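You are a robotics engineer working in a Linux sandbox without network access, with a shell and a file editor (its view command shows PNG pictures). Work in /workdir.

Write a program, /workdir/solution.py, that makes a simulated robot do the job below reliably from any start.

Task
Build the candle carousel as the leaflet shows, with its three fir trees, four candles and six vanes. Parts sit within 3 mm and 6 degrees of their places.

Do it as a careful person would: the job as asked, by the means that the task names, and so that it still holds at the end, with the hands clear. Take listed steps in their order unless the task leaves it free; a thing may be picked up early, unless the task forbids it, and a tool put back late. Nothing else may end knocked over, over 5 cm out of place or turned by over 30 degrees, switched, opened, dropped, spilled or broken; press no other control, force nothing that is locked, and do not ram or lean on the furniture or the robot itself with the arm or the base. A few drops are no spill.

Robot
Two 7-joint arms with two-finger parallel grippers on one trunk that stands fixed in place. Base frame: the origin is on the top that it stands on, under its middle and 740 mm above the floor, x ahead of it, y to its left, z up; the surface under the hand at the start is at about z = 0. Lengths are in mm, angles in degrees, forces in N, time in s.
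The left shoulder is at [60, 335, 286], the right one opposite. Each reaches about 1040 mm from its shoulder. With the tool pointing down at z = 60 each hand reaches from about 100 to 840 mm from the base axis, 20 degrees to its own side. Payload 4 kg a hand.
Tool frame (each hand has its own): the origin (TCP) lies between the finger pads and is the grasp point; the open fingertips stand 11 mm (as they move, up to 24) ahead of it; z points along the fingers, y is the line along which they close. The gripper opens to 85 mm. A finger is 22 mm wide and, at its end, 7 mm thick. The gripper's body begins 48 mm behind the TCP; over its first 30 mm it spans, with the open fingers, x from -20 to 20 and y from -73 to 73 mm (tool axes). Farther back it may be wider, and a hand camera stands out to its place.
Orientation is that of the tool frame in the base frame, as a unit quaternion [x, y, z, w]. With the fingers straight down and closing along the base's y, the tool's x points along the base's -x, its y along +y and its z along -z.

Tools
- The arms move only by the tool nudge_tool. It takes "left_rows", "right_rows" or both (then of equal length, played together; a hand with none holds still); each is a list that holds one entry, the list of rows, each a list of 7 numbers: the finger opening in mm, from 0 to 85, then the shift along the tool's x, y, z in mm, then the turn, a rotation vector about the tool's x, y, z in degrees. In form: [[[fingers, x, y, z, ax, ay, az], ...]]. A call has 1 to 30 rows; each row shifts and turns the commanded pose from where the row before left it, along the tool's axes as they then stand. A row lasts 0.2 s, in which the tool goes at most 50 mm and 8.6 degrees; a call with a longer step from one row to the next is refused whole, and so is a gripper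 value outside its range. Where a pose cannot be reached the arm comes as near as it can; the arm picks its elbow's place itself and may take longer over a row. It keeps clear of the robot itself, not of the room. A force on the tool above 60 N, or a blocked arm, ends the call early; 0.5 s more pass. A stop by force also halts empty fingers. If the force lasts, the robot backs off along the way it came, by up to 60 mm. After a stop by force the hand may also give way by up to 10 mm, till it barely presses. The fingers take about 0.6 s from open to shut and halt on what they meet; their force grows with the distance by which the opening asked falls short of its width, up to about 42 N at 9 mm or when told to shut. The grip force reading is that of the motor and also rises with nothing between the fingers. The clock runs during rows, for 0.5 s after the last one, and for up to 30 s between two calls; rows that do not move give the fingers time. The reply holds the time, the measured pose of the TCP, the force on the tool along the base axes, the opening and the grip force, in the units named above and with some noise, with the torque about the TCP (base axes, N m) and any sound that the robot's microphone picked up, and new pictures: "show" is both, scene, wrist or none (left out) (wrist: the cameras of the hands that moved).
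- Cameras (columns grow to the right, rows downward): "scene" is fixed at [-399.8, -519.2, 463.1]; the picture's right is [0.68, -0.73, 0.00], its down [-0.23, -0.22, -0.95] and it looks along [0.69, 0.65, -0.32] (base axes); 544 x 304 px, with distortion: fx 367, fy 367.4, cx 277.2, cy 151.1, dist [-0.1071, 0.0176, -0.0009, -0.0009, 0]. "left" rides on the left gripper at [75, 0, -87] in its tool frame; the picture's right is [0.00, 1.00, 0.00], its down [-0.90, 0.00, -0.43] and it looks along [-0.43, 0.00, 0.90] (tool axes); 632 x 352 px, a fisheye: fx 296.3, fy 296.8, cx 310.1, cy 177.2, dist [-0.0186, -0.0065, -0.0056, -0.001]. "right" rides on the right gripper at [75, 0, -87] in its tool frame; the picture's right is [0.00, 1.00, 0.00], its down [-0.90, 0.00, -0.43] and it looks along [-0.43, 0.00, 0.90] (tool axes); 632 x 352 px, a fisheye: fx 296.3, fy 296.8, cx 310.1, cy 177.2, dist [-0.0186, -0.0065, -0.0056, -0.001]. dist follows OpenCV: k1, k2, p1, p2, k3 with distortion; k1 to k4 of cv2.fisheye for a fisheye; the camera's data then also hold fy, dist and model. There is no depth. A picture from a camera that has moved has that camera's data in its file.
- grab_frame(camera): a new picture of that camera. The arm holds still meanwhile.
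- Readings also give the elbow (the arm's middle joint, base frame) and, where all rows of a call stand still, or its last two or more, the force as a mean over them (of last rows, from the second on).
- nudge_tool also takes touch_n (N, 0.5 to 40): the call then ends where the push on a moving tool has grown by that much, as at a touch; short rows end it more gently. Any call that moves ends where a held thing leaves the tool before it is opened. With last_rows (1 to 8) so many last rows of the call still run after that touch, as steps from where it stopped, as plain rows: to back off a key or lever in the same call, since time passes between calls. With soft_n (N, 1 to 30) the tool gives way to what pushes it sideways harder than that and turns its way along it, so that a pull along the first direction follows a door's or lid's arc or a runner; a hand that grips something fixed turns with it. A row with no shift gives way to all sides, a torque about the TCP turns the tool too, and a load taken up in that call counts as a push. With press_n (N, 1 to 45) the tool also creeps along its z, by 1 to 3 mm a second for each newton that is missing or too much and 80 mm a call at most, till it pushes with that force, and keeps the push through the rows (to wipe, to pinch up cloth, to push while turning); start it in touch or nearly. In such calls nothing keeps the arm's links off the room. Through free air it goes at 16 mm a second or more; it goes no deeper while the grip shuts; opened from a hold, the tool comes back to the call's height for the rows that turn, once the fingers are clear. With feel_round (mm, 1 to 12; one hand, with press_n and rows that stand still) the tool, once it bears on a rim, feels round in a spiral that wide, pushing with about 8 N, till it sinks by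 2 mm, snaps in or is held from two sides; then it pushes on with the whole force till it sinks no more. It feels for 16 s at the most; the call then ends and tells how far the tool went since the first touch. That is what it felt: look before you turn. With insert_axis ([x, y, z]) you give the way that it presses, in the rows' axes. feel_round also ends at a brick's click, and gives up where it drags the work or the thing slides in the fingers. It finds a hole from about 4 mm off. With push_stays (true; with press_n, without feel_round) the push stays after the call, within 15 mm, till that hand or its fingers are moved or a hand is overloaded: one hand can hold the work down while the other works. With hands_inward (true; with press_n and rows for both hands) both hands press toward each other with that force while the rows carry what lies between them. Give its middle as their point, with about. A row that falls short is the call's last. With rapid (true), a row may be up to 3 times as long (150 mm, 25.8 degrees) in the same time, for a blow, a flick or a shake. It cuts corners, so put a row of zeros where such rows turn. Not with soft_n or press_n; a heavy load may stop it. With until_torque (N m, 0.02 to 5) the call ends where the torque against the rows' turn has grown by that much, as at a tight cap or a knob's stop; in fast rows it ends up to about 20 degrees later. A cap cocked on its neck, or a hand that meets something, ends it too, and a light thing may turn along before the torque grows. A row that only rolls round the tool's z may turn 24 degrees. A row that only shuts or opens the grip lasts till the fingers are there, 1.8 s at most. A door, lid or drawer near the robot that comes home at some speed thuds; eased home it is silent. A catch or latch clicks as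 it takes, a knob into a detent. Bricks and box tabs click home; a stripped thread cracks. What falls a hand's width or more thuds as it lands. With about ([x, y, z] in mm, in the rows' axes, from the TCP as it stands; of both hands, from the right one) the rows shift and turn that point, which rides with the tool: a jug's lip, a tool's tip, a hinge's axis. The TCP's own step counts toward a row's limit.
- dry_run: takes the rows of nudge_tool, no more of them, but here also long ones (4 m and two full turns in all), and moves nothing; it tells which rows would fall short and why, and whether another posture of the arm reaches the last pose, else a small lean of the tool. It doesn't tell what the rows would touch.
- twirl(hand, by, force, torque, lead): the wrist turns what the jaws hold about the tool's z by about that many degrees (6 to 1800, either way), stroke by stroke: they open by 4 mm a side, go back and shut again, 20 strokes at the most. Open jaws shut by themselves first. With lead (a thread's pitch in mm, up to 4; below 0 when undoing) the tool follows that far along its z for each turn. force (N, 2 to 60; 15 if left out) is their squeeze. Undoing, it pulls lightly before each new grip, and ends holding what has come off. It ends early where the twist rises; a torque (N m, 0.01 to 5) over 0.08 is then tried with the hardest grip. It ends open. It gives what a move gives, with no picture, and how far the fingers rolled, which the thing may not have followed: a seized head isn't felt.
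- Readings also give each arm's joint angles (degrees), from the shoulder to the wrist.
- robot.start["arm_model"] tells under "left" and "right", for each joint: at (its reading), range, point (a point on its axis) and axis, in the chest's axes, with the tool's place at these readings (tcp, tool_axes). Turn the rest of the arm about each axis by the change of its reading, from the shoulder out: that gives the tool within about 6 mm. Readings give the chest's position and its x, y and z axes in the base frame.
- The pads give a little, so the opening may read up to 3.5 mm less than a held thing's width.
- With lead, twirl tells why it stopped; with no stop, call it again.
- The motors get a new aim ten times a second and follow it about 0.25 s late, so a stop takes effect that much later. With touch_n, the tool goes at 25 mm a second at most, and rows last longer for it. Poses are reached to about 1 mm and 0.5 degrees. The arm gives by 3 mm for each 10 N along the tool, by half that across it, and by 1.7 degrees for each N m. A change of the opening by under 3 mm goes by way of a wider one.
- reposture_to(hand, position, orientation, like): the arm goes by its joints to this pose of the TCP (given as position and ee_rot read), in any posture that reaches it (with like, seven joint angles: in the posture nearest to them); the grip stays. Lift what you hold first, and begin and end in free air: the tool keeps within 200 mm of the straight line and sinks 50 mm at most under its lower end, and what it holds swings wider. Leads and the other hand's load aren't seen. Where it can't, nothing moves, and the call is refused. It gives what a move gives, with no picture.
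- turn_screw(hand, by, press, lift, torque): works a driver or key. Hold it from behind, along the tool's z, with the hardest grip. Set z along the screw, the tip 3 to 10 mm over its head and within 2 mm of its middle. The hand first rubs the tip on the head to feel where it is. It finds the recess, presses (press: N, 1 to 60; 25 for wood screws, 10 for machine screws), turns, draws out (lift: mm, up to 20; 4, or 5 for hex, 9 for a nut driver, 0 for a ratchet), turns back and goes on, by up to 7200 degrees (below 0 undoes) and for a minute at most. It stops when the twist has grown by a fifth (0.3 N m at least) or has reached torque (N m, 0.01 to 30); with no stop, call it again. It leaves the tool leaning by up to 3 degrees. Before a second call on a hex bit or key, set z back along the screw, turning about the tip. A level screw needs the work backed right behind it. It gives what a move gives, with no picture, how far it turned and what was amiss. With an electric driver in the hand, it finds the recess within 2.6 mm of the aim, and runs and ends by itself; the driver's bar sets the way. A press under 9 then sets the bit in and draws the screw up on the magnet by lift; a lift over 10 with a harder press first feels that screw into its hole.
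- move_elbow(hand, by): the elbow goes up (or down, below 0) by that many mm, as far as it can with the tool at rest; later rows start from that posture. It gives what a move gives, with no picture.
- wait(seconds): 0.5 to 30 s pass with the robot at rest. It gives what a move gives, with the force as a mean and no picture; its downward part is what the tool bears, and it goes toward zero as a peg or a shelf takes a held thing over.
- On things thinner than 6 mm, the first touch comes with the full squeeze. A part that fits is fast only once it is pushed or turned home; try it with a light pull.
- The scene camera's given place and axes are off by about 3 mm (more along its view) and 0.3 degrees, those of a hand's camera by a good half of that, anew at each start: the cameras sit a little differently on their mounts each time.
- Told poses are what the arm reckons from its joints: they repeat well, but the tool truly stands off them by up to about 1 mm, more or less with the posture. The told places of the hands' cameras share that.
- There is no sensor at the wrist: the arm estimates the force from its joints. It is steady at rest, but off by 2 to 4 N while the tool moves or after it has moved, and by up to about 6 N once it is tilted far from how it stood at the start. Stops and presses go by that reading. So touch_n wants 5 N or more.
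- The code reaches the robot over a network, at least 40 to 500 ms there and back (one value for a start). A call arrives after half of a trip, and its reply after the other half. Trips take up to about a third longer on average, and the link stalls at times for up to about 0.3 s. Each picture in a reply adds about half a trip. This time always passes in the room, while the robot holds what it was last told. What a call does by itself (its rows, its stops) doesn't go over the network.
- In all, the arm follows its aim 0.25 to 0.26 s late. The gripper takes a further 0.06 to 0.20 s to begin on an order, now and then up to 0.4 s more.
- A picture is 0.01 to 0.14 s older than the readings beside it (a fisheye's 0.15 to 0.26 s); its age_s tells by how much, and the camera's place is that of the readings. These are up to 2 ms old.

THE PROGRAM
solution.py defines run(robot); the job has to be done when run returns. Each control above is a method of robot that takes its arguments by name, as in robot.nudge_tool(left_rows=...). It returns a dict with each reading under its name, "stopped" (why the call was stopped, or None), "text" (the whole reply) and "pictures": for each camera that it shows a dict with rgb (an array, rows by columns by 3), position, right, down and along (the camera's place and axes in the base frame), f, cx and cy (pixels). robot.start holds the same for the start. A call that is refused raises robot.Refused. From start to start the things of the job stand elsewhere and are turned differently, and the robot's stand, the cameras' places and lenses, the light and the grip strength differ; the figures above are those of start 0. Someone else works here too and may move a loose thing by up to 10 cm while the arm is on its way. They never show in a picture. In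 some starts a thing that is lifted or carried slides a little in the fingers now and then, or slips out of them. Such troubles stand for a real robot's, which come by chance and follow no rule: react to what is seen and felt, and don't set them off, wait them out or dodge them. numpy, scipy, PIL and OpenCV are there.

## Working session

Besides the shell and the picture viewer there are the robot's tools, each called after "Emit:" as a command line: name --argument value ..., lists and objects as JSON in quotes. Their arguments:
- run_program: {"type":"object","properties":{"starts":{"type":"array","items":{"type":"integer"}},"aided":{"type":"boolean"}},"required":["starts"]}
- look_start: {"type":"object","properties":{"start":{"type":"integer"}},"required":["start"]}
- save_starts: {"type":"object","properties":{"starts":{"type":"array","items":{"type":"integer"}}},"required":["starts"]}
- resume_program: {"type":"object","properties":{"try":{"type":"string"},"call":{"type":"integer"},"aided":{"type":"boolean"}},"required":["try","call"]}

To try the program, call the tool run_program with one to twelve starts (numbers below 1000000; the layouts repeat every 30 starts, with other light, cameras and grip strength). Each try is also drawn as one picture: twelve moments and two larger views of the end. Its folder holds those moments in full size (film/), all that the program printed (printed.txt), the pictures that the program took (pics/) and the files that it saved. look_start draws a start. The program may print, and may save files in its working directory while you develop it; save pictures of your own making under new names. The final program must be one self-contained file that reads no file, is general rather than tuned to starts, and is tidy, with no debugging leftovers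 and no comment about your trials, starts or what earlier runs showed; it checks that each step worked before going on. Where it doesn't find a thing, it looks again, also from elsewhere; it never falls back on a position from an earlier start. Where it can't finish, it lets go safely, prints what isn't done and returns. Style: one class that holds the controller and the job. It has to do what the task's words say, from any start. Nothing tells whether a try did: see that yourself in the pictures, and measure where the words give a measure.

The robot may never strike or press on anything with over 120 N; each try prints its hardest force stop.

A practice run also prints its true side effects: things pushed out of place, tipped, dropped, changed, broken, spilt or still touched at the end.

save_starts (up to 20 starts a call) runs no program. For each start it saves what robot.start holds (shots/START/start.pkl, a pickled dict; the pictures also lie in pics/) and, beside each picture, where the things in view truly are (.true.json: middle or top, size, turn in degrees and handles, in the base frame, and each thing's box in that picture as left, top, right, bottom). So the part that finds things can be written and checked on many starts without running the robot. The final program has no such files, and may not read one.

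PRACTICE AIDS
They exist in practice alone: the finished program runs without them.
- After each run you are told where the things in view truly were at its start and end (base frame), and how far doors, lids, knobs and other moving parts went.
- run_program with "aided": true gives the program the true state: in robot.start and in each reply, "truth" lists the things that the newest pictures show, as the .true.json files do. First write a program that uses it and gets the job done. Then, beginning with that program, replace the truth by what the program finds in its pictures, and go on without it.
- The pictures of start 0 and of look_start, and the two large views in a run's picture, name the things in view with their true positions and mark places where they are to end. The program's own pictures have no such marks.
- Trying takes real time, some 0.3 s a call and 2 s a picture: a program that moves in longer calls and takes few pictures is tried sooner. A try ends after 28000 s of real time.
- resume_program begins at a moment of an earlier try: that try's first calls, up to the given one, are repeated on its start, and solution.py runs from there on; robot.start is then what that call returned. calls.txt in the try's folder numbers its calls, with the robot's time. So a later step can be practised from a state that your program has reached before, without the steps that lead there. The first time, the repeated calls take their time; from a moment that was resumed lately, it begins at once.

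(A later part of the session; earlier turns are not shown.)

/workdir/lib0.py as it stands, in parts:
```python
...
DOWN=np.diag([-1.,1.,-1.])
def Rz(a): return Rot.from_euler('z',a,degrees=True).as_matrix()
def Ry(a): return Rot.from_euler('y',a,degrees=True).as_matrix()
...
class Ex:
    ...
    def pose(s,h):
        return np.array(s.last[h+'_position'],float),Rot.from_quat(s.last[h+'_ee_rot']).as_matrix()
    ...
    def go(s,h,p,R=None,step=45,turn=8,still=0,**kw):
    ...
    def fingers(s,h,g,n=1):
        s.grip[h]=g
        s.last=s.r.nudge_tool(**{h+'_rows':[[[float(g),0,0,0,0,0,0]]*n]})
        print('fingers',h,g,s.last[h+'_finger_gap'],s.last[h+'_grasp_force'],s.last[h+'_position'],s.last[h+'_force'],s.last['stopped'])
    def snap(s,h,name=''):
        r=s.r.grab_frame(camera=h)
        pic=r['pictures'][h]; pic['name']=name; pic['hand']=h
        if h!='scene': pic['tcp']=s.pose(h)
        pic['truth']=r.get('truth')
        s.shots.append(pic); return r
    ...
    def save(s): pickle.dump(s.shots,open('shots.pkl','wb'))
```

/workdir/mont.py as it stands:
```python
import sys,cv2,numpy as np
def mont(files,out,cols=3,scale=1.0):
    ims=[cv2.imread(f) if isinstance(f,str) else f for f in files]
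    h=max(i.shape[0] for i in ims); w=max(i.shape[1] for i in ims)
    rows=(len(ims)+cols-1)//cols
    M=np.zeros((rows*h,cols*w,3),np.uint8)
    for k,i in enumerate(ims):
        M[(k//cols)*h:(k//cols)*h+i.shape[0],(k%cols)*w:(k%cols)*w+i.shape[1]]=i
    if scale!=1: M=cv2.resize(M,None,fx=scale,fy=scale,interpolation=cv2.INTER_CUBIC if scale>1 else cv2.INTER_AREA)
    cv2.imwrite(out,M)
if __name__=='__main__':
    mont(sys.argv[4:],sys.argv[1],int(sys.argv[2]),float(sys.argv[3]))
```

Emit:
run_program --starts '[4]' --aided true

```text
start 4: the program ran to its end; ended at 107 s after 79 calls; force stops 1, the hardest at 60 N; side effects: none; picture: runs/004_start4/film.png
truly, at the start (base frame, mm): carousel base middle [379.0, 45.0, 112.0], turned -90.0 degrees; carousel turntable middle [404.0, -207.0, 17.0], turned 8.0 degrees; wooden fir tree middle [593.0, -201.0, 35.0], turned 123.0 degrees; wooden fir tree middle [546.0, -303.0, 35.0], turned -91.0 degrees; wooden fir tree middle [446.0, -399.0, 35.0], turned -128.0 degrees; brass candle socket middle [201.0, 55.0, 15.0], turned 166.0 degrees; small red candle middle [250.0, -120.0, 47.0], turned -91.0 degrees; brass candle socket middle [137.0, -42.0, 15.0], turned 17.0 degrees; small red candle middle [249.0, -170.0, 47.0], turned -91.0 degrees; brass candle socket middle [236.0, -344.0, 15.0], turned -93.0 degrees; small red candle middle [249.0, -220.0, 47.0], turned -91.0 degrees; brass candle socket middle [414.0, -319.0, 15.0], turned -140.0 degrees; small red candle middle [248.0, -270.0, 47.0], turned -91.0 degrees; turned column middle [506.0, 493.0, 55.0], turned 62.0 degrees; fan hub middle [587.0, 381.0, 21.0], turned -91.0 degrees; fan vane middle [347.0, 430.0,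 29.0], turned 79.0 degrees
truly, at the end (base frame, mm): carousel base middle [379.0, 45.0, 112.0], turned -90.0 degrees; carousel turntable middle [404.0, -207.0, 17.0], turned 8.0 degrees; wooden fir tree middle [593.0, -201.0, 35.0], turned 123.0 degrees; wooden fir tree middle [546.0, -303.0, 35.0], turned -91.0 degrees; wooden fir tree middle [446.0, -399.0, 35.0], turned -128.0 degrees; brass candle socket middle [201.0, 55.0, 15.0], turned 166.0 degrees; small red candle middle [250.0, -120.0, 47.0], turned -91.0 degrees; brass candle socket middle [137.0, -42.0, 15.0], turned 17.0 degrees; small red candle middle [249.0, -170.0, 47.0], turned -91.0 degrees; brass candle socket middle [236.0, -344.0, 15.0], turned -93.0 degrees; small red candle middle [249.0, -220.0, 47.0], turned -91.0 degrees; brass candle socket middle [414.0, -319.0, 15.0], turned -140.0 degrees; small red candle middle [248.0, -270.0, 47.0], turned -91.0 degrees; turned column middle [506.0, 493.0, 55.0], turned 62.0 degrees; fan hub middle [587.0, 381.0, 21.0], turned -91.0 degrees; fan vane middle [347.0, 430.0, 29.0], turned 79.0 degrees
pper arm on something outside); the commanded pose is now the measured one rows 5 dt 1.0 sim 1.7
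go left [522.9 381.   76.5] err [ 71.5 -13.3  -0.3] 42.59 F [-1.6, 0.7, -1.6] gap 85.2 J [-35.2, 60.6, -62.3, 86.3, 57.6, 66.8, 144.4] stopped in row 2 (left hand): the arm was blocked; the commanded pose is now the measured one rows 7 dt 1.3 sim 1.6
go left [594.4 367.7 300. ] err [ 0.8  0.  -0.7] 0.26 F [-1.7, 1.4, -1.0] gap 85.2 J [-33.8, 46.5, -70.9, 64.8, 44.2, 92.9, 156.7] None rows 5 dt 2.2 sim 2.5
go left [347. 430. 300.] err [-0.5 -0.3  0.3] 0.34 F [0.8, 0.9, -1.3] gap 85.2 J [-87.1, 32.6, -102.8, 106.0, 32.3, 83.1, 157.7] None rows 6 dt 1.9 sim 2.0
go left [372.  430.   90.6] err [-16.2   3.  138.3] 12.97 F [-1.4, -0.3, -0.5] gap 85.2 J [-71.1, 37.5, -85.8, 108.4, 36.6, 80.2, 153.1] stopped in row 4 (left hand): the arm was blocked; the commanded pose is now the measured one rows 6 dt 1.2 sim 1.5
go left [348.6 430.   86.7] err [  7.8  -0.5 123.6] 10.04 F [-0.9, -0.2, -1.4] gap 85.2 J [-71.1, 37.5, -85.5, 112.4, 39.1, 75.3, 151.0] stopped in row 2 (left hand): the arm was blocked (upper arm on something outside); the commanded pose is now the measured one rows 5 dt 1.1 sim 1.7
go left [315.9 430.   87.7] err [ 39.5  -1.4 116.4] 33.35 F [-1.0, 0.6, 0.8] gap 85.2 J [-72.2, 37.2, -86.3, 114.7, 40.4, 72.7, 150.1] stopped in row 2 (left hand): the arm was blocked (upper arm on something outside); the commanded pose is now the measured one rows 6 dt 1.3 sim 1.6
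go left [330.4 449.8  90.2] err [ 27.3 -24.8 113.2] 53.87 F [-1.0, -0.7, -1.1] gap 85.2 J [-72.4, 37.2, -87.4, 115.7, 41.4, 71.6, 151.3] stopped in row 2 (left hand): the arm was blocked (upper arm on something outside); the commanded pose is now the measured one rows 9 dt 1.1 sim 1.7
go left [351.5 455.5  90.2] err [  7.9 -32.4 114. ] 97.07 F [-1.1, 0.6, 0.1] gap 85.2 J [-72.6, 37.2, -88.5, 116.3, 42.3, 71.3, 152.7] stopped in row 2 (left hand): the arm was blocked (upper arm on something outside); the commanded pose is now the measured one rows 14 dt 1.3 sim 1.7
go left [366.8 446.6  90.2] err [ -6.5 -23.7 115.4] 132.81 F [-0.3, 0.9, -0.8] gap 85.2 J [-72.8, 34.6, -87.0, 116.8, 41.2, 69.2, 157.3] stopped in row 2 (left hand): the arm was blocked (upper arm on something outside); the commanded pose is now the measured one rows 18 dt 2.0 sim 2.5
go left [360.3 422.9 300. ] err [0.5 0.1 0.6] 0.26 F [-0.2, 0.1, -1.8] gap 85.2 J [-78.3, 35.3, -102.5, 104.6, 37.4, 87.4, 158.9] None rows 3 dt 1.2 sim 1.9
```

```bash
cd /workdir; cut -c1-220 runs/004_start4/printed.txt | sed -n '24,42p'; python3 - <<'E'
import pickle,cv2
from mont import mont
S=pickle.load(open('runs/004_start4/shots.pkl','rb'))
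ims=[cv2.cvtColor(s['rgb'][::-1,::-1][40:310,170:470].copy(),cv2.COLOR_RGB2BGR) for s in S]
mont(ims[:24],'v/a.png',6,1.1)
E
```

```text
go right [379.  45. 330.] err [ 0.1  0.3 -0.3] 0.50 F [0.0, -0.8, -1.1] gap 85.2 J [15.3, 47.4, -84.4, 67.8, 48.2, 101.2, 94.7] None rows 15 dt 3.6 sim 3.8
go right [404.   45.  285.6] err [-0.1 -0.6 -0.5] 0.57 F [0.2, 0.7, 0.3] gap 85.2 J [15.3, 60.7, -84.9, 53.4, 42.7, 109.0, 104.1] None rows 4 dt 2.0 sim 1.6
go right [380.6  45.  281.7] err [0.6 1.  0.9] 0.42 F [0.7, 0.1, -1.2] gap 85.2 J [13.8, 48.6, -83.7, 78.1, 52.9, 93.5, 89.7] None rows 5 dt 2.0 sim 2.4
go right [379.8  46.4 281.7] err [ 0.  -0.9 -0.2] 0.40 F [0.0, -1.0, 0.1] gap 85.2 J [10.1, 56.6, -97.5, 80.6, 60.3, 97.6, 144.0] None rows 9 dt 2.4 sim 3.1
go right [360.9  13.7 279.8] err [-0.7  0.5  0. ] 0.31 F [1.4, -0.5, 0.7] gap 85.2 J [-14.3, 56.0, -112.5, 118.4, 78.0, 69.7, 124.2] None rows 5 dt 1.7 sim 2.4
go right [ 400. -330.  330.] err [-0.1 -0.8 -0.2] 0.50 F [-1.3, 0.4, 0.0] gap 85.2 J [-53.9, 47.5, -110.9, 95.9, 44.2, 101.3, 124.7] None rows 9 dt 2.8 sim 3.3
go left [506. 493. 300.] err [-0.3  0.  -0.7] 0.16 F [0.2, 1.3, -1.9] gap 85.2 J [-55.9, 38.7, -68.7, 76.6, 35.5, 87.7, 170.8] None rows 4 dt 2.2 sim 1.8
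go left [527.5 493.  156.4] err [-6.9  4.7 41.1] 5.61 F [-1.4, 0.5, -0.9] gap 85.2 J [-40.9, 50.1, -51.9, 69.1, 36.2, 92.5, 171.5] stopped in row 5 (left hand): the arm was blocked (upper arm on something outside); the c
go left [487.6 493.  147.4] err [19.1  1.6 25.2] 11.29 F [-0.7, 2.5, -0.4] gap 85.2 J [-49.7, 48.1, -59.7, 84.0, 41.3, 79.1, 165.8] stopped in row 3 (left hand): the arm was blocked (upper arm on something outside); the 
go left [452.5 493.  120.8] err [54.6 -5.9 49.4] 39.78 F [0.5, 1.3, -0.1] gap 85.2 J [-50.3, 47.5, -60.3, 86.1, 41.4, 76.6, 165.2] stopped in row 2 (left hand): the arm was blocked; the commanded pose is now the measured
go left [437.3 493.  104.7] err [72.2 -9.7 64.6] 53.99 F [-1.0, -0.5, 0.5] gap 85.2 J [-50.4, 47.4, -60.9, 86.8, 41.9, 75.8, 164.8] stopped in row 2 (left hand): the arm was blocked (upper arm on something outside); the 
go left [509.5 483.3 300. ] err [-1.   0.8 -0.3] 0.20 F [-0.4, -0.8, -0.1] gap 85.2 J [-50.1, 39.8, -64.8, 72.3, 35.1, 92.9, 171.8] None rows 3 dt 1.4 sim 1.9
go left [587. 381. 300.] err [ 0.8 -0.9 -0.9] 0.66 F [-0.9, -0.3, -0.4] gap 85.2 J [-32.0, 43.1, -60.8, 63.6, 36.8, 92.1, 160.7] None rows 3 dt 1.6 sim 1.4
go left [612.  381.   82.6] err [-3.3 -0.1 20.6] 1.76 F [-1.5, 0.8, -0.3] gap 85.2 J [-21.6, 66.7, -51.3, 51.9, 41.4, 95.8, 163.1] stopped in row 6 (left hand): the force on the tool passed its limit at 60 N (the reading
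go left [588.6 381.   78.7] err [ 7.2 -1.4  1.9] 5.11 F [-1.1, -0.9, -1.4] gap 85.2 J [-34.9, 61.3, -62.3, 82.5, 55.8, 70.8, 146.2] stopped in row 4 (left hand): the arm was blocked (upper arm on something outside); the 
go left [555.9 381.   79.7] err [39.7 -8.3 -1.8] 28.73 F [-1.6, -1.0, -0.4] gap 85.2 J [-35.0, 61.0, -62.3, 84.6, 56.8, 68.6, 145.1] stopped in row 2 (left hand): the arm was blocked (upper arm on something outside); the
go left [522.9 381.   76.5] err [ 71.5 -13.3  -0.3] 42.59 F [-1.6, 0.7, -1.6] gap 85.2 J [-35.2, 60.6, -62.3, 86.3, 57.6, 66.8, 144.4] stopped in row 2 (left hand): the arm was blocked; the commanded pose is now the meas
go left [594.4 367.7 300. ] err [ 0.8  0.  -0.7] 0.26 F [-1.7, 1.4, -1.0] gap 85.2 J [-33.8, 46.5, -70.9, 64.8, 44.2, 92.9, 156.7] None rows 5 dt 2.2 sim 2.5
go left [347. 430. 300.] err [-0.5 -0.3  0.3] 0.34 F [0.8, 0.9, -1.3] gap 85.2 J [-87.1, 32.6, -102.8, 106.0, 32.3, 83.1, 157.7] None rows 6 dt 1.9 sim 2.0
```

View /workdir/runs/004_start4/film.png

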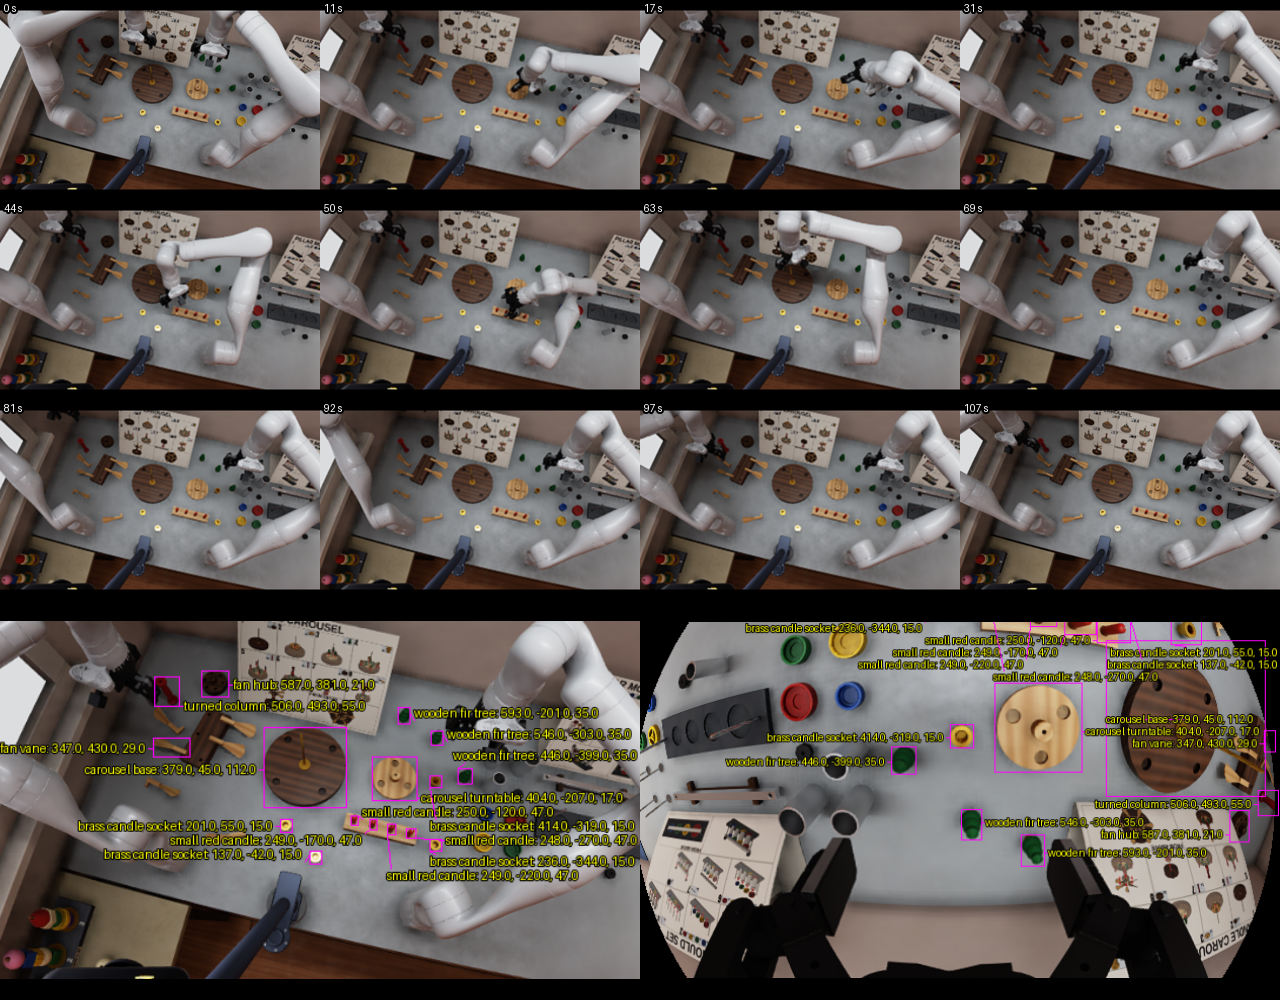

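View /workdir/v/a.png

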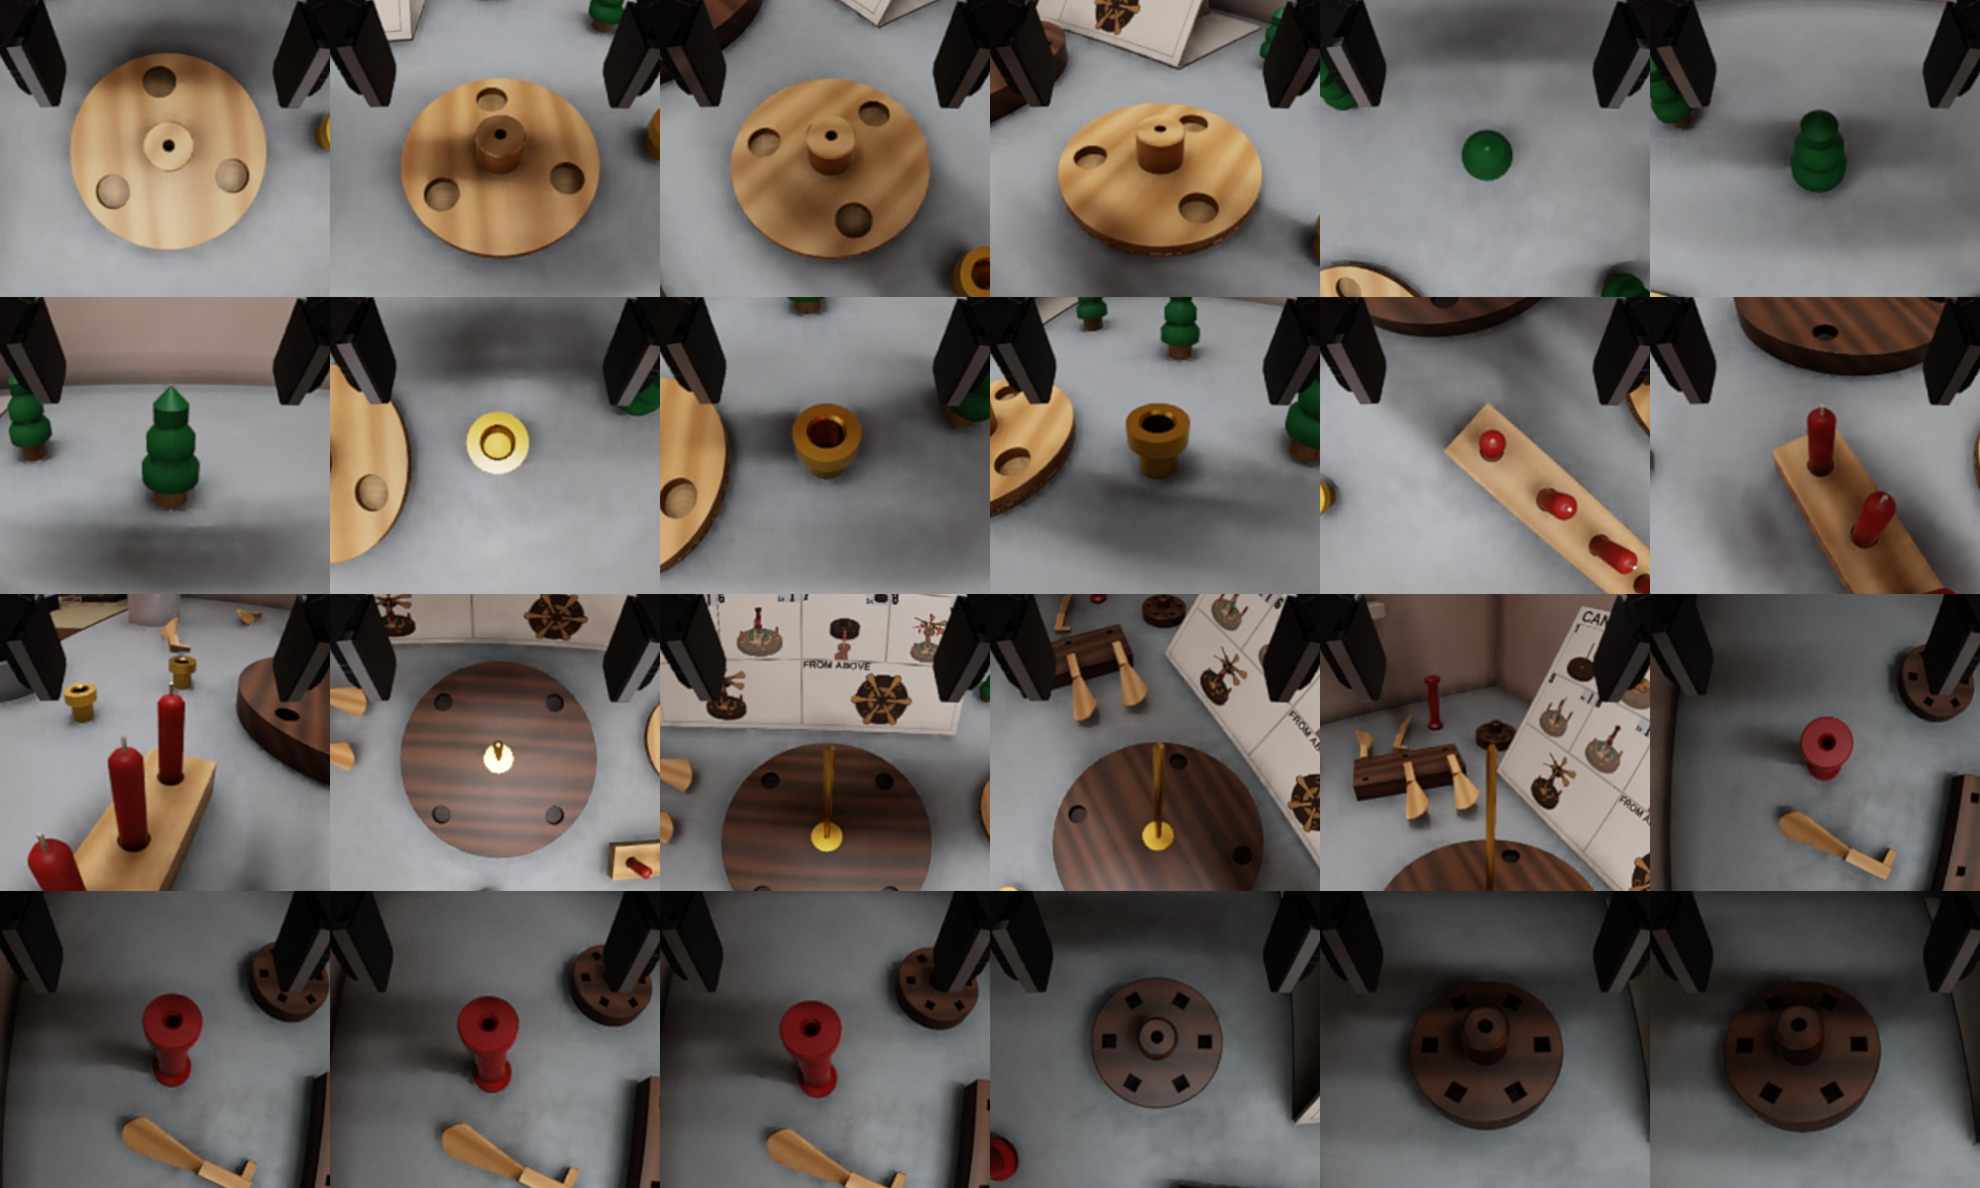

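```bash
cd /workdir; cat > kin0.py <<'E'
import pickle,numpy as np
from scipy.spatial.transform import Rotation as Rot
np.set_printoptions(suppress=True,precision=3,linewidth=150)
for s in (0,1,7):
  d=pickle.load(open(f'shots/{s}/start.pkl','rb'))
  for h in('left','right'):
    m=d['arm_model'][h]
    P=np.array(m['point']);A=np.array(m['axis']);A/=np.linalg.norm(A,axis=1)[:,None]
    R=np.eye(3);t=np.zeros(3);PP=[];AA=[]
    for i in range(7):
        PP.append(R@P[i]+t);AA.append(R@A[i])
        Q=Rot.from_rotvec(A[i]*-m['at'][i],degrees=True).as_matrix()
        t=t+R@(P[i]-Q@P[i]);R=R@Q
    if s==0: print(h,np.c_[PP,AA])
    print(R@m['tcp']+t,(R@np.array(m['tool_axes']).T).ravel())
for s in range(30):
  d=pickle.load(open(f'shots/{s}/start.pkl','rb'))
  p=d['pictures']['left']
  print(s,np.round(d['left_joint angles']).astype(int),np.round(d['right_joint angles']).astype(int),p['cx'],p['dist'][0])
E
python3 kin0.py
```

```text
left [[  60.     330.    -128.3      0.       0.      -1.   ]
 [  59.994  335.4      0.       0.       1.       0.   ]
 [  59.952  341.714  210.351   -0.       0.       1.   ]
 [  59.927  335.359  420.793    0.       1.      -0.   ]
 [  59.96   329.017  629.282   -0.       0.       1.   ]
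 [  59.867  328.826  735.255   -0.       1.      -0.   ]
 [  59.957  328.636  902.755   -0.       0.       1.   ]]
[  59.998  328.653 1044.755] [-1.  0. -0. -0. -1.  0. -0.  0.  1.]
right [[  60.    -330.    -128.3      0.       0.       1.   ]
 [  60.062 -335.374    0.       0.       1.       0.   ]
 [  60.028 -341.735  210.422   -0.      -0.      -1.   ]
 [  60.023 -335.363  420.735    0.       1.      -0.   ]
 [  59.972 -328.987  629.088   -0.      -0.      -1.   ]
 [  59.957 -328.837  735.108    0.       1.      -0.   ]
 [  60.013 -328.665  902.608    0.      -0.      -1.   ]]
[  59.963 -328.662 1044.608] [-1. -0. -0.  0. -1.  0. -0.  0.  1.]
[  60.037  328.661 1044.554] [-1.  0. -0. -0. -1. -0. -0. -0.  1.]
[  59.937 -328.596 1044.61 ] [-1.  0. -0. -0. -1.  0. -0.  0.  1.]
[  60.016  328.796 1044.712] [-1. -0.  0.  0. -1.  0.  0.  0.  1.]
[  59.866 -328.743 1044.692] [-1. -0. -0.  0. -1.  0. -0.  0.  1.]
0 [   0   29   44   75  -20   84 -138] [ 44  22  -3  86   1  71 133] 310.1 -0.0186
1 [ -1  25 -42  93  18  68 136] [-10  20 -46  93  15  73 141] 310.1 -0.0186
2 [  31   18   63  102  -17   71 -144] [ 48  22   1  80   0  77 133] 310.1 -0.0186
3 [   6   28   47   74  -20   86 -141] [ 47  20   1  76   0  84 134] 310.1 -0.0186
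4 [ 11  23 -28  85  11  75 140] [-28  22 -71  87  21  86 137] 310.1 -0.0186
5 [  -8   18   32   78  -10   86 -141] [ 54  25   6  68  -2  87 132] 310.1 -0.0186
6 [  -1    8   29   90   -4   83 -150] [ 50  22   5  76  -2  82 134] 310.1 -0.0186
7 [  32   11   64   95  -10   80 -147] [ 52  27   0  67   0  86 128] 310.1 -0.0186
8 [ 25  40 -22  43  14  98 140] [  30   28   68   83  -26   86 -143] 310.1 -0.0186
9 [-18  22 -41  86  14  78 156] [ 12  26 -30  85  13  73 137] 310.1 -0.0186
10 [ 32  42  -9  41   6  97 142] [   8   19   41   98  -13   68 -144] 310.1 -0.0186
11 [-15  32 -51  84  25  76 142] [ 27  12 -15  86   3  82 138] 310.1 -0.0186
12 [ 14  26 -27  84  12  73 137] [  40   23   68   93  -22   79 -149] 310.1 -0.0186
13 [  5  23 -33  91  13  70 139] [-10  17 -46  83  12  85 145] 310.1 -0.0186
14 [ 12  25 -29  86  12  73 138] [-42  40 -85  94  41  84 133] 310.1 -0.0186
15 [ -3  23 -42  93  16  70 138] [-27  30 -57  92  26  73 145] 310.1 -0.0186
16 [  -9   25   31   80  -13   78 -140] [ 49  24   0  68   0  89 130] 310.1 -0.0186
17 [  34   27   65   83  -24   85 -150] [ 14  25 -28  81  12  77 137] 310.1 -0.0186
18 [ -15   24   27   84  -11   74 -137] [ 47  22   0  74   0  84 133] 310.1 -0.0186
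19 [ -25   24   19   82   -8   76 -136] [ 51  27   2  80  -1  73 130] 310.1 -0.0186
20 [  23   19   57  102  -18   68 -140] [ 52  27   1  77  -1  76 129] 310.1 -0.0186
21 [-34  25 -65  80  22  88 151] [  6  24 -32  92  14  68 139] 310.1 -0.0186
22 [-50  32 -85  89  32  88 144] [ 42  22  -3  90   1  68 134] 310.1 -0.0186
23 [111 -44  70 103  41  94 136] [ 15  26 -25  87  12  69 138] 310.1 -0.0186
24 [ 31  42 -11  44   7  95 142] [   9   34   50   80  -26   78 -139] 310.1 -0.0186
25 [  2  21 -34  91  12  71 141] [-10  17 -44  89  12  78 144] 310.1 -0.0186
26 [  19   10   54   92   -8   82 -144] [ 45  24  -3  86   1  69 132] 310.1 -0.0186
27 [  -2   16   30   95   -8   71 -146] [ 37  17  -7  85   2  78 135] 310.1 -0.0186
28 [ 18  36 -24  55  14  92 143] [120 -44  78 103  43  88 133] 310.1 -0.0186
29 [-20  24 -42  94  17  68 154] [ -1  19 -38  83  12  82 143] 310.1 -0.0186
```

```bash
cd /workdir; cat >> lib0.py <<'E'
L1,L2,L3=420.8,314.4,309.5
def ik(h,p,R,q3=0.):
    sg=1 if h=='left' else -1
    w=np.array(p)-R[:,2]*L3-np.array([60,330*sg,285.8])
    c4=(w@w-L1**2-L2**2)/(2*L1*L2)
    q4=np.arccos(np.clip(c4,-1,1)); t=np.radians(q3)*sg
    a,b,c=L2*np.sin(q4)*np.cos(t),L2*np.sin(q4)*np.sin(t),L1+L2*np.cos(q4)
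    r=np.sqrt(max(w[0]**2+w[1]**2-b*b,0))
    q2=np.arctan2(r,w[2])-np.arctan2(a,c); az=np.arctan2(w[1],w[0])-np.arctan2(b,r)
    az,q2,q4=np.degrees([az,q2,q4])
    M=(Rz(az)@Ry(q2)@Rz(q3*sg)@Ry(q4)).T@R@np.diag([-1,-1,1])
    e=Rot.from_matrix(M).as_euler('ZYZ',degrees=True)
    return np.array([-az*sg,q2,q3,q4,e[0]*sg,e[1],e[2]*sg])
def rep(s,h,p,R,q3=0.):
    p=np.array(p,float);q=ik(h,p,R,q3);t=time.time();c=s.last['clock']
    try:
        s.last=s.r.reposture_to(hand=h,position=list(map(float,p)),orientation=list(map(float,Rot.from_matrix(R).as_quat())),like=list(map(float,q)))
    except s.r.Refused as x:
        print('REFUSED',h,p,q.round(),x); return False
    P,Q=s.pose(h)
    print('rep',h,p.round(1),'err',(P-p).round(1),'%.2f'%np.degrees(Rot.from_matrix(Q.T@R).magnitude()),'q',q.round(0),'dq',(s.last[h+'_joint angles']-q).round(0),s.last['stopped'],'dt %.1f sim %.1f'%(time.time()-t,s.last['clock']-c))
    return True
Ex.rep=rep
np.set_printoptions(suppress=True,linewidth=200)
E
cat > body.py <<'E'
def run(robot):
    print('T0',time.time())
    e=Ex(robot)
    h='left'
    R=Rz(150)@DOWN
    e.rep('right',[350,-350,350],Rz(180)@DOWN)
    e.rep(h,[400,300,400],R)
    print(e.last['text'][-600:])
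    for i in range(2):
        e.go(h,[400,300,300],R); e.go(h,[400,300,400],R)
    e.rep(h,[400,300,400],R)
    e.go(h,[400,300,300],R,step=10); e.go(h,[400,300,400],R,step=10)
    e.go(h,[400,300,400],R,still=10)
    e.go(h,[400,300,350],R,touch_n=8)
    for i in range(6):
        e.go(h,[400,300,350],R)
    for d in (0,0,0.2,0.2,0.2,0.2,-0.2,-0.2,-0.2,-0.2,0.5,0.5,-0.5,-0.5,1,-1):
        t=time.time()
        e.last=robot.nudge_tool(left_rows=[[[85,d,0,0,0,0,0]]])
        print(d,(R.T@(e.pose(h)[0]-[400,300,350])).round(2),e.last['left_ee_rot'],e.last['clock'],round(time.time()-t,2))
    e.rep(h,[400,300,300],R)
    e.rep(h,[400,300,290],R)
    e.rep(h,[400,300,290],Rz(60)@DOWN)
    e.rep(h,[500,100,350],Rz(200)@DOWN)
    t=time.time();e.snap(h);print('snap',time.time()-t)
    t=time.time();e.go(h,[500,100,350],show='wrist');print('snap',time.time()-t)
    # look at the left gripper
    e.rep(h,[400,120,330],Rz(180)@DOWN)
    Rr=Rz(90)@Ry(-64.5)@DOWN
    e.rep('right',[420,-100,420],Rr)
    for yaw,g in((180,85),(270,85),(90,85),(90,30),(270,30),(270,0),(180,0)):
        e.rep(h,[400,120,330],Rz(yaw)@DOWN); e.fingers(h,g,2); e.snap('right','grip'); e.shots[-1]['other']=e.pose(h); e.shots[-1]['gap']=g
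    e.save()
    print('T1',time.time())
E
cat lib0.py body.py > solution.py
```

```text
(no output)
```

Emit:
run_program --starts '[26,18]'

```text
start 26: the program ran to its end; ended at 136 s after 62 calls; force stops 0; side effects: none; picture: runs/005_start26/film.png
truly, at the start (base frame, mm): carousel base middle [361.0, 547.0, 112.0], turned -88.0 degrees; carousel turntable middle [448.0, 339.0, 17.0], turned 100.0 degrees; wooden fir tree middle [190.0, 288.0, 35.0], turned -10.0 degrees; wooden fir tree middle [492.0, 208.0, 35.0], turned 97.0 degrees; wooden fir tree middle [499.0, 115.0, 35.0], turned 25.0 degrees; brass candle socket middle [144.0, 478.0, 15.0], turned 3.0 degrees; small red candle middle [310.0, 379.0, 47.0], turned -84.0 degrees; brass candle socket middle [174.0, 412.0, 15.0], turned -60.0 degrees; small red candle middle [316.0, 329.0, 47.0], turned -84.0 degrees; brass candle socket middle [584.0, 240.0, 15.0], turned -107.0 degrees; small red candle middle [321.0, 279.0, 47.0], turned -84.0 degrees; brass candle socket middle [394.0, 147.0, 15.0], turned -51.0 degrees; small red candle middle [327.0, 229.0, 47.0], turned -84.0 degrees; turned column middle [500.0, 858.0, 55.0], turned 133.0 degrees; fan hub middle [634.0, 869.0, 21.0], turned 44.0 degrees; fan vane middle [146.0, 979.0, 11.0], turned 170.0 degrees
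truly, at the end (base frame, mm): carousel base middle [361.0, 547.0, 112.0], turned -88.0 degrees; carousel turntable middle [448.0, 339.0, 17.0], turned 100.0 degrees; wooden fir tree middle [190.0, 288.0, 35.0], turned -10.0 degrees; wooden fir tree middle [492.0, 208.0, 35.0], turned 97.0 degrees; wooden fir tree middle [499.0, 115.0, 35.0], turned 25.0 degrees; brass candle socket middle [144.0, 478.0, 15.0], turned 3.0 degrees; small red candle middle [310.0, 379.0, 47.0], turned -84.0 degrees; brass candle socket middle [174.0, 412.0, 15.0], turned -60.0 degrees; small red candle middle [316.0, 329.0, 47.0], turned -84.0 degrees; brass candle socket middle [584.0, 240.0, 15.0], turned -107.0 degrees; small red candle middle [321.0, 279.0, 47.0], turned -84.0 degrees; brass candle socket middle [394.0, 147.0, 15.0], turned -51.0 degrees; small red candle middle [327.0, 229.0, 47.0], turned -84.0 degrees; turned column middle [500.0, 858.0, 55.0], turned 133.0 degrees; fan hub middle [634.0, 869.0, 21.0], turned 44.0 degrees; fan vane middle [146.0, 979.0, 11.0], turned 170.0 degrees
 dq [ 5. -0.  6.  0. -1. -0.  1.] None dt 1.4 sim 1.6
rep left [400. 300. 290.] err [ 0.3 -0.5 -0.1] 0.43 q [  5.   6.   0. 103.   0.  71.  25.] dq [-1. -0. -1.  0.  0. -0. -0.] None dt 0.8 sim 1.2
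rep left [400. 300. 290.] err [ 0.2 -0.7  0. ] 0.28 q [  5.   6.   0. 103.  -0.  71. 115.] dq [-3.  0. -3. -0.  0. -0. -0.] None dt 2.8 sim 5.5
rep left [500. 100. 350.] err [-0.1 -0.1  0. ] 0.12 q [ 28.  26.   0.  65.   0.  89. -48.] dq [ 1.  0.  2. -0. -1.  0.  1.] None dt 5.0 sim 9.3
snap 3.071631908416748
go left [500. 100. 350.] err [-0.1 -0.1  0.1] 0.00 F [-1.2, 0.9, -0.9] gap 85.3 J [28.3, 25.7, 1.5, 65.3, -0.6, 89.1, -47.0] None rows 1 dt 1.9 sim 1.7
snap 1.8685650825500488
rep left [400. 120. 330.] err [0.1 0.3 0. ] 0.26 q [ 32.  12.   0.  88.   0.  80. -32.] dq [-3.  0. -4. -0.  1. -0. -1.] None dt 1.6 sim 2.3
rep right [ 420. -100.  420.] err [ 0.1 -0.2  0.1] 0.25 q [ -8.  12.   0. 106. -64.  85. -62.] dq [ 0. -0.  0.  0. -0.  0.  0.] None dt 3.3 sim 4.3
rep left [400. 120. 330.] err [ 0.2  0.3 -0.3] 0.20 q [ 32.  12.   0.  88.   0.  80. -32.] dq [-3.  0. -4. -0.  1. -0. -1.] None dt 0.9 sim 1.1
fingers left 85 85.3 0.0 [400.1, 120.3, 329.7] [0.8, 1.8, -0.1] None
rep left [400. 120. 330.] err [-0.2  0.4 -0.1] 0.30 q [  32.   12.    0.   88.    0.   80. -122.] dq [ 1. -0.  1.  0. -0. -0.  1.] None dt 3.1 sim 6.2
fingers left 85 85.3 0.0 [399.8, 120.4, 329.9] [-0.8, 0.1, -2.0] None
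rep left [400. 120. 330.] err [ 0.4  0.2 -0.3] 0.18 q [32. 12.  0. 88.  0. 80. 58.] dq [-2. -0. -2.  0.  0. -0. -0.] None dt 5.8 sim 10.9
fingers left 85 85.3 0.0 [400.3, 120.1, 329.7] [-0.1, 0.6, -0.8] None
rep left [400. 120. 330.] err [ 0.3  0.1 -0.3] 0.18 q [32. 12.  0. 88.  0. 80. 58.] dq [-2. -0. -2.  0.  0. -0. -0.] None dt 0.8 sim 1.8
fingers left 30 30.0 0.0 [400.3, 120.1, 329.6] [0.4, -0.1, -0.9] None
rep left [400. 120. 330.] err [ 0.1 -0.3  0. ] 0.23 q [  32.   12.    0.   88.    0.   80. -122.] dq [ 1. -0.  2.  0. -0. -0.  1.] None dt 5.7 sim 10.7
fingers left 30 30.0 0.1 [400.1, 119.7, 330.0] [-1.2, 0.0, 0.0] None
rep left [400. 120. 330.] err [ 0.1 -0.3  0. ] 0.23 q [  32.   12.    0.   88.    0.   80. -122.] dq [ 1. -0.  2.  0. -0. -0.  1.] None dt 1.1 sim 1.8
fingers left 0 0.0 28.7 [400.1, 119.7, 330.0] [-1.4, 0.2, -0.1] None
rep left [400. 120. 330.] err [ 0.2  0.2 -0.2] 0.20 q [ 32.  12.   0.  88.   0.  80. -32.] dq [-3.  0. -3. -0.  1.  0. -1.] None dt 3.3 sim 6.2
fingers left 0 0.0 28.8 [400.1, 120.2, 329.8] [-0.7, -0.3, -1.9] None
T1 1798024833.0638237

start 18: the program ran to its end; ended at 115 s after 62 calls; force stops 0; side effects: none; picture: runs/005_start18/film.png
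truly, at the start (base frame, mm): carousel base middle [386.0, 436.0, 112.0], turned -88.0 degrees; carousel turntable middle [465.0, 129.0, 17.0], turned 2.0 degrees; wooden fir tree middle [140.0, 49.0, 35.0], turned 163.0 degrees; wooden fir tree middle [578.0, 127.0, 35.0], turned 63.0 degrees; wooden fir tree middle [81.0, 192.0, 35.0], turned 120.0 degrees; brass candle socket middle [292.0, 47.0, 15.0], turned -23.0 degrees; small red candle middle [251.0, 266.0, 47.0], turned -91.0 degrees; brass candle socket middle [478.0, 241.0, 15.0], turned 83.0 degrees; small red candle middle [249.0, 216.0, 47.0], turned -91.0 degrees; brass candle socket middle [124.0, 266.0, 15.0], turned 180.0 degrees; small red candle middle [248.0, 166.0, 47.0], turned -91.0 degrees; brass candle socket middle [534.0, 5.0, 15.0], turned -162.0 degrees; small red candle middle [247.0, 116.0, 47.0], turned -91.0 degrees; turned column middle [496.0, 816.0, 55.0], turned 158.0 degrees; fan hub middle [495.0, 655.0, 21.0], turned -91.0 degrees; fan vane middle [82.0, 623.0, 11.0], turned -124.0 degrees
truly, at the end (base frame, mm): carousel base middle [386.0, 436.0, 112.0], turned -88.0 degrees; carousel turntable middle [465.0, 129.0, 17.0], turned 2.0 degrees; wooden fir tree middle [140.0, 49.0, 35.0], turned 163.0 degrees; wooden fir tree middle [578.0, 127.0, 35.0], turned 63.0 degrees; wooden fir tree middle [81.0, 192.0, 35.0], turned 120.0 degrees; brass candle socket middle [292.0, 47.0, 15.0], turned -23.0 degrees; small red candle middle [251.0, 266.0, 47.0], turned -91.0 degrees; brass candle socket middle [478.0, 241.0, 15.0], turned 83.0 degrees; small red candle middle [249.0, 216.0, 47.0], turned -91.0 degrees; brass candle socket middle [124.0, 266.0, 15.0], turned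 180.0 degrees; small red candle middle [248.0, 166.0, 47.0], turned -91.0 degrees; brass candle socket middle [534.0, 5.0, 15.0], turned -162.0 degrees; small red candle middle [247.0, 116.0, 47.0], turned -91.0 degrees; turned column middle [496.0, 816.0, 55.0], turned 158.0 degrees; fan hub middle [495.0, 655.0, 21.0], turned -91.0 degrees; fan vane middle [82.0, 623.0, 11.0], turned -124.0 degrees
 0. 102.   0.  72.  25.] dq [-5.  0. -5. -0.  0. -0. -0.] None dt 0.9 sim 1.2
rep left [400. 300. 290.] err [0.4 0.2 0.4] 0.27 q [  5.   6.   0. 103.   0.  71.  25.] dq [-5.  0. -5. -0.  0. -0. -0.] None dt 0.5 sim 0.9
rep left [400. 300. 290.] err [0.  0.3 0.2] 0.30 q [  5.   6.   0. 103.  -0.  71. 115.] dq [-2.  0. -1. -0.  0.  0. -0.] None dt 2.9 sim 5.3
rep left [500. 100. 350.] err [0.  0.1 0. ] 0.25 q [ 28.  26.   0.  65.   0.  89. -48.] dq [ 1.  0.  2. -0. -1.  0.  1.] None dt 5.3 sim 8.9
snap 2.326507329940796
go left [500. 100. 350.] err [0.  0.2 0. ] 0.00 F [0.5, 1.2, 1.8] gap 85.3 J [28.7, 25.7, 2.2, 65.2, -0.9, 89.2, -46.5] None rows 1 dt 1.6 sim 1.0
snap 1.5537798404693604
rep left [400. 120. 330.] err [-0.6  0.2 -0.1] 0.34 q [ 32.  12.   0.  88.   0.  80. -32.] dq [-3.  0. -3. -0.  1.  0. -0.] None dt 1.1 sim 1.8
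rep right [ 420. -100.  420.] err [-0.3  0.4  0.1] 0.26 q [ -8.  12.   0. 106. -64.  85. -62.] dq [ 1. -0.  1.  0. -0.  0. -0.] None dt 2.3 sim 4.1
rep left [400. 120. 330.] err [-0.1  0.  -0.2] 0.28 q [ 32.  12.   0.  88.   0.  80. -32.] dq [-3.  0. -3. -0.  1.  0. -0.] None dt 0.8 sim 0.8
fingers left 85 85.3 0.2 [399.9, 120.0, 329.9] [0.3, 0.5, 0.7] None
rep left [400. 120. 330.] err [-0.1 -0.1 -0.1] 0.18 q [  32.   12.    0.   88.    0.   80. -122.] dq [ 0. -0.  1.  0. -0. -0.  0.] None dt 2.9 sim 5.4
fingers left 85 85.3 0.2 [399.9, 120.0, 329.8] [0.3, 0.8, 1.0] None
rep left [400. 120. 330.] err [ 0.1 -0.5 -0.3] 0.18 q [32. 12.  0. 88.  0. 80. 58.] dq [-3. -0. -4.  0.  1. -0. -1.] None dt 7.2 sim 10.0
fingers left 85 85.3 0.0 [400.1, 119.6, 329.7] [1.2, 0.9, 0.9] None
rep left [400. 120. 330.] err [ 0.1 -0.4 -0.3] 0.18 q [32. 12.  0. 88.  0. 80. 58.] dq [-3. -0. -4.  0.  1. -0. -1.] None dt 0.5 sim 0.9
fingers left 30 30.3 0.1 [400.1, 119.6, 329.7] [1.0, 0.7, 1.0] None
rep left [400. 120. 330.] err [ 0.2 -0.2 -0.4] 0.16 q [  32.   12.    0.   88.    0.   80. -122.] dq [ 0.  0.  1. -0. -0.  0.  1.] None dt 4.8 sim 10.2
fingers left 30 30.3 0.0 [400.2, 119.8, 329.6] [0.6, 0.1, 1.5] None
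rep left [400. 120. 330.] err [ 0.2 -0.2 -0.4] 0.16 q [  32.   12.    0.   88.    0.   80. -122.] dq [ 0.  0.  1. -0. -0.  0.  1.] None dt 0.5 sim 0.9
fingers left 0 0.0 21.3 [400.2, 119.8, 329.6] [0.5, 0.1, 1.5] None
rep left [400. 120. 330.] err [-0.1 -0.3 -0.1] 0.16 q [ 32.  12.   0.  88.   0.  80. -32.] dq [-1. -0. -1.  0.  0. -0. -0.] None dt 3.3 sim 5.5
fingers left 0 0.0 20.8 [399.9, 119.7, 329.9] [1.3, 0.6, 2.2] None
T1 1798024818.1769488
```

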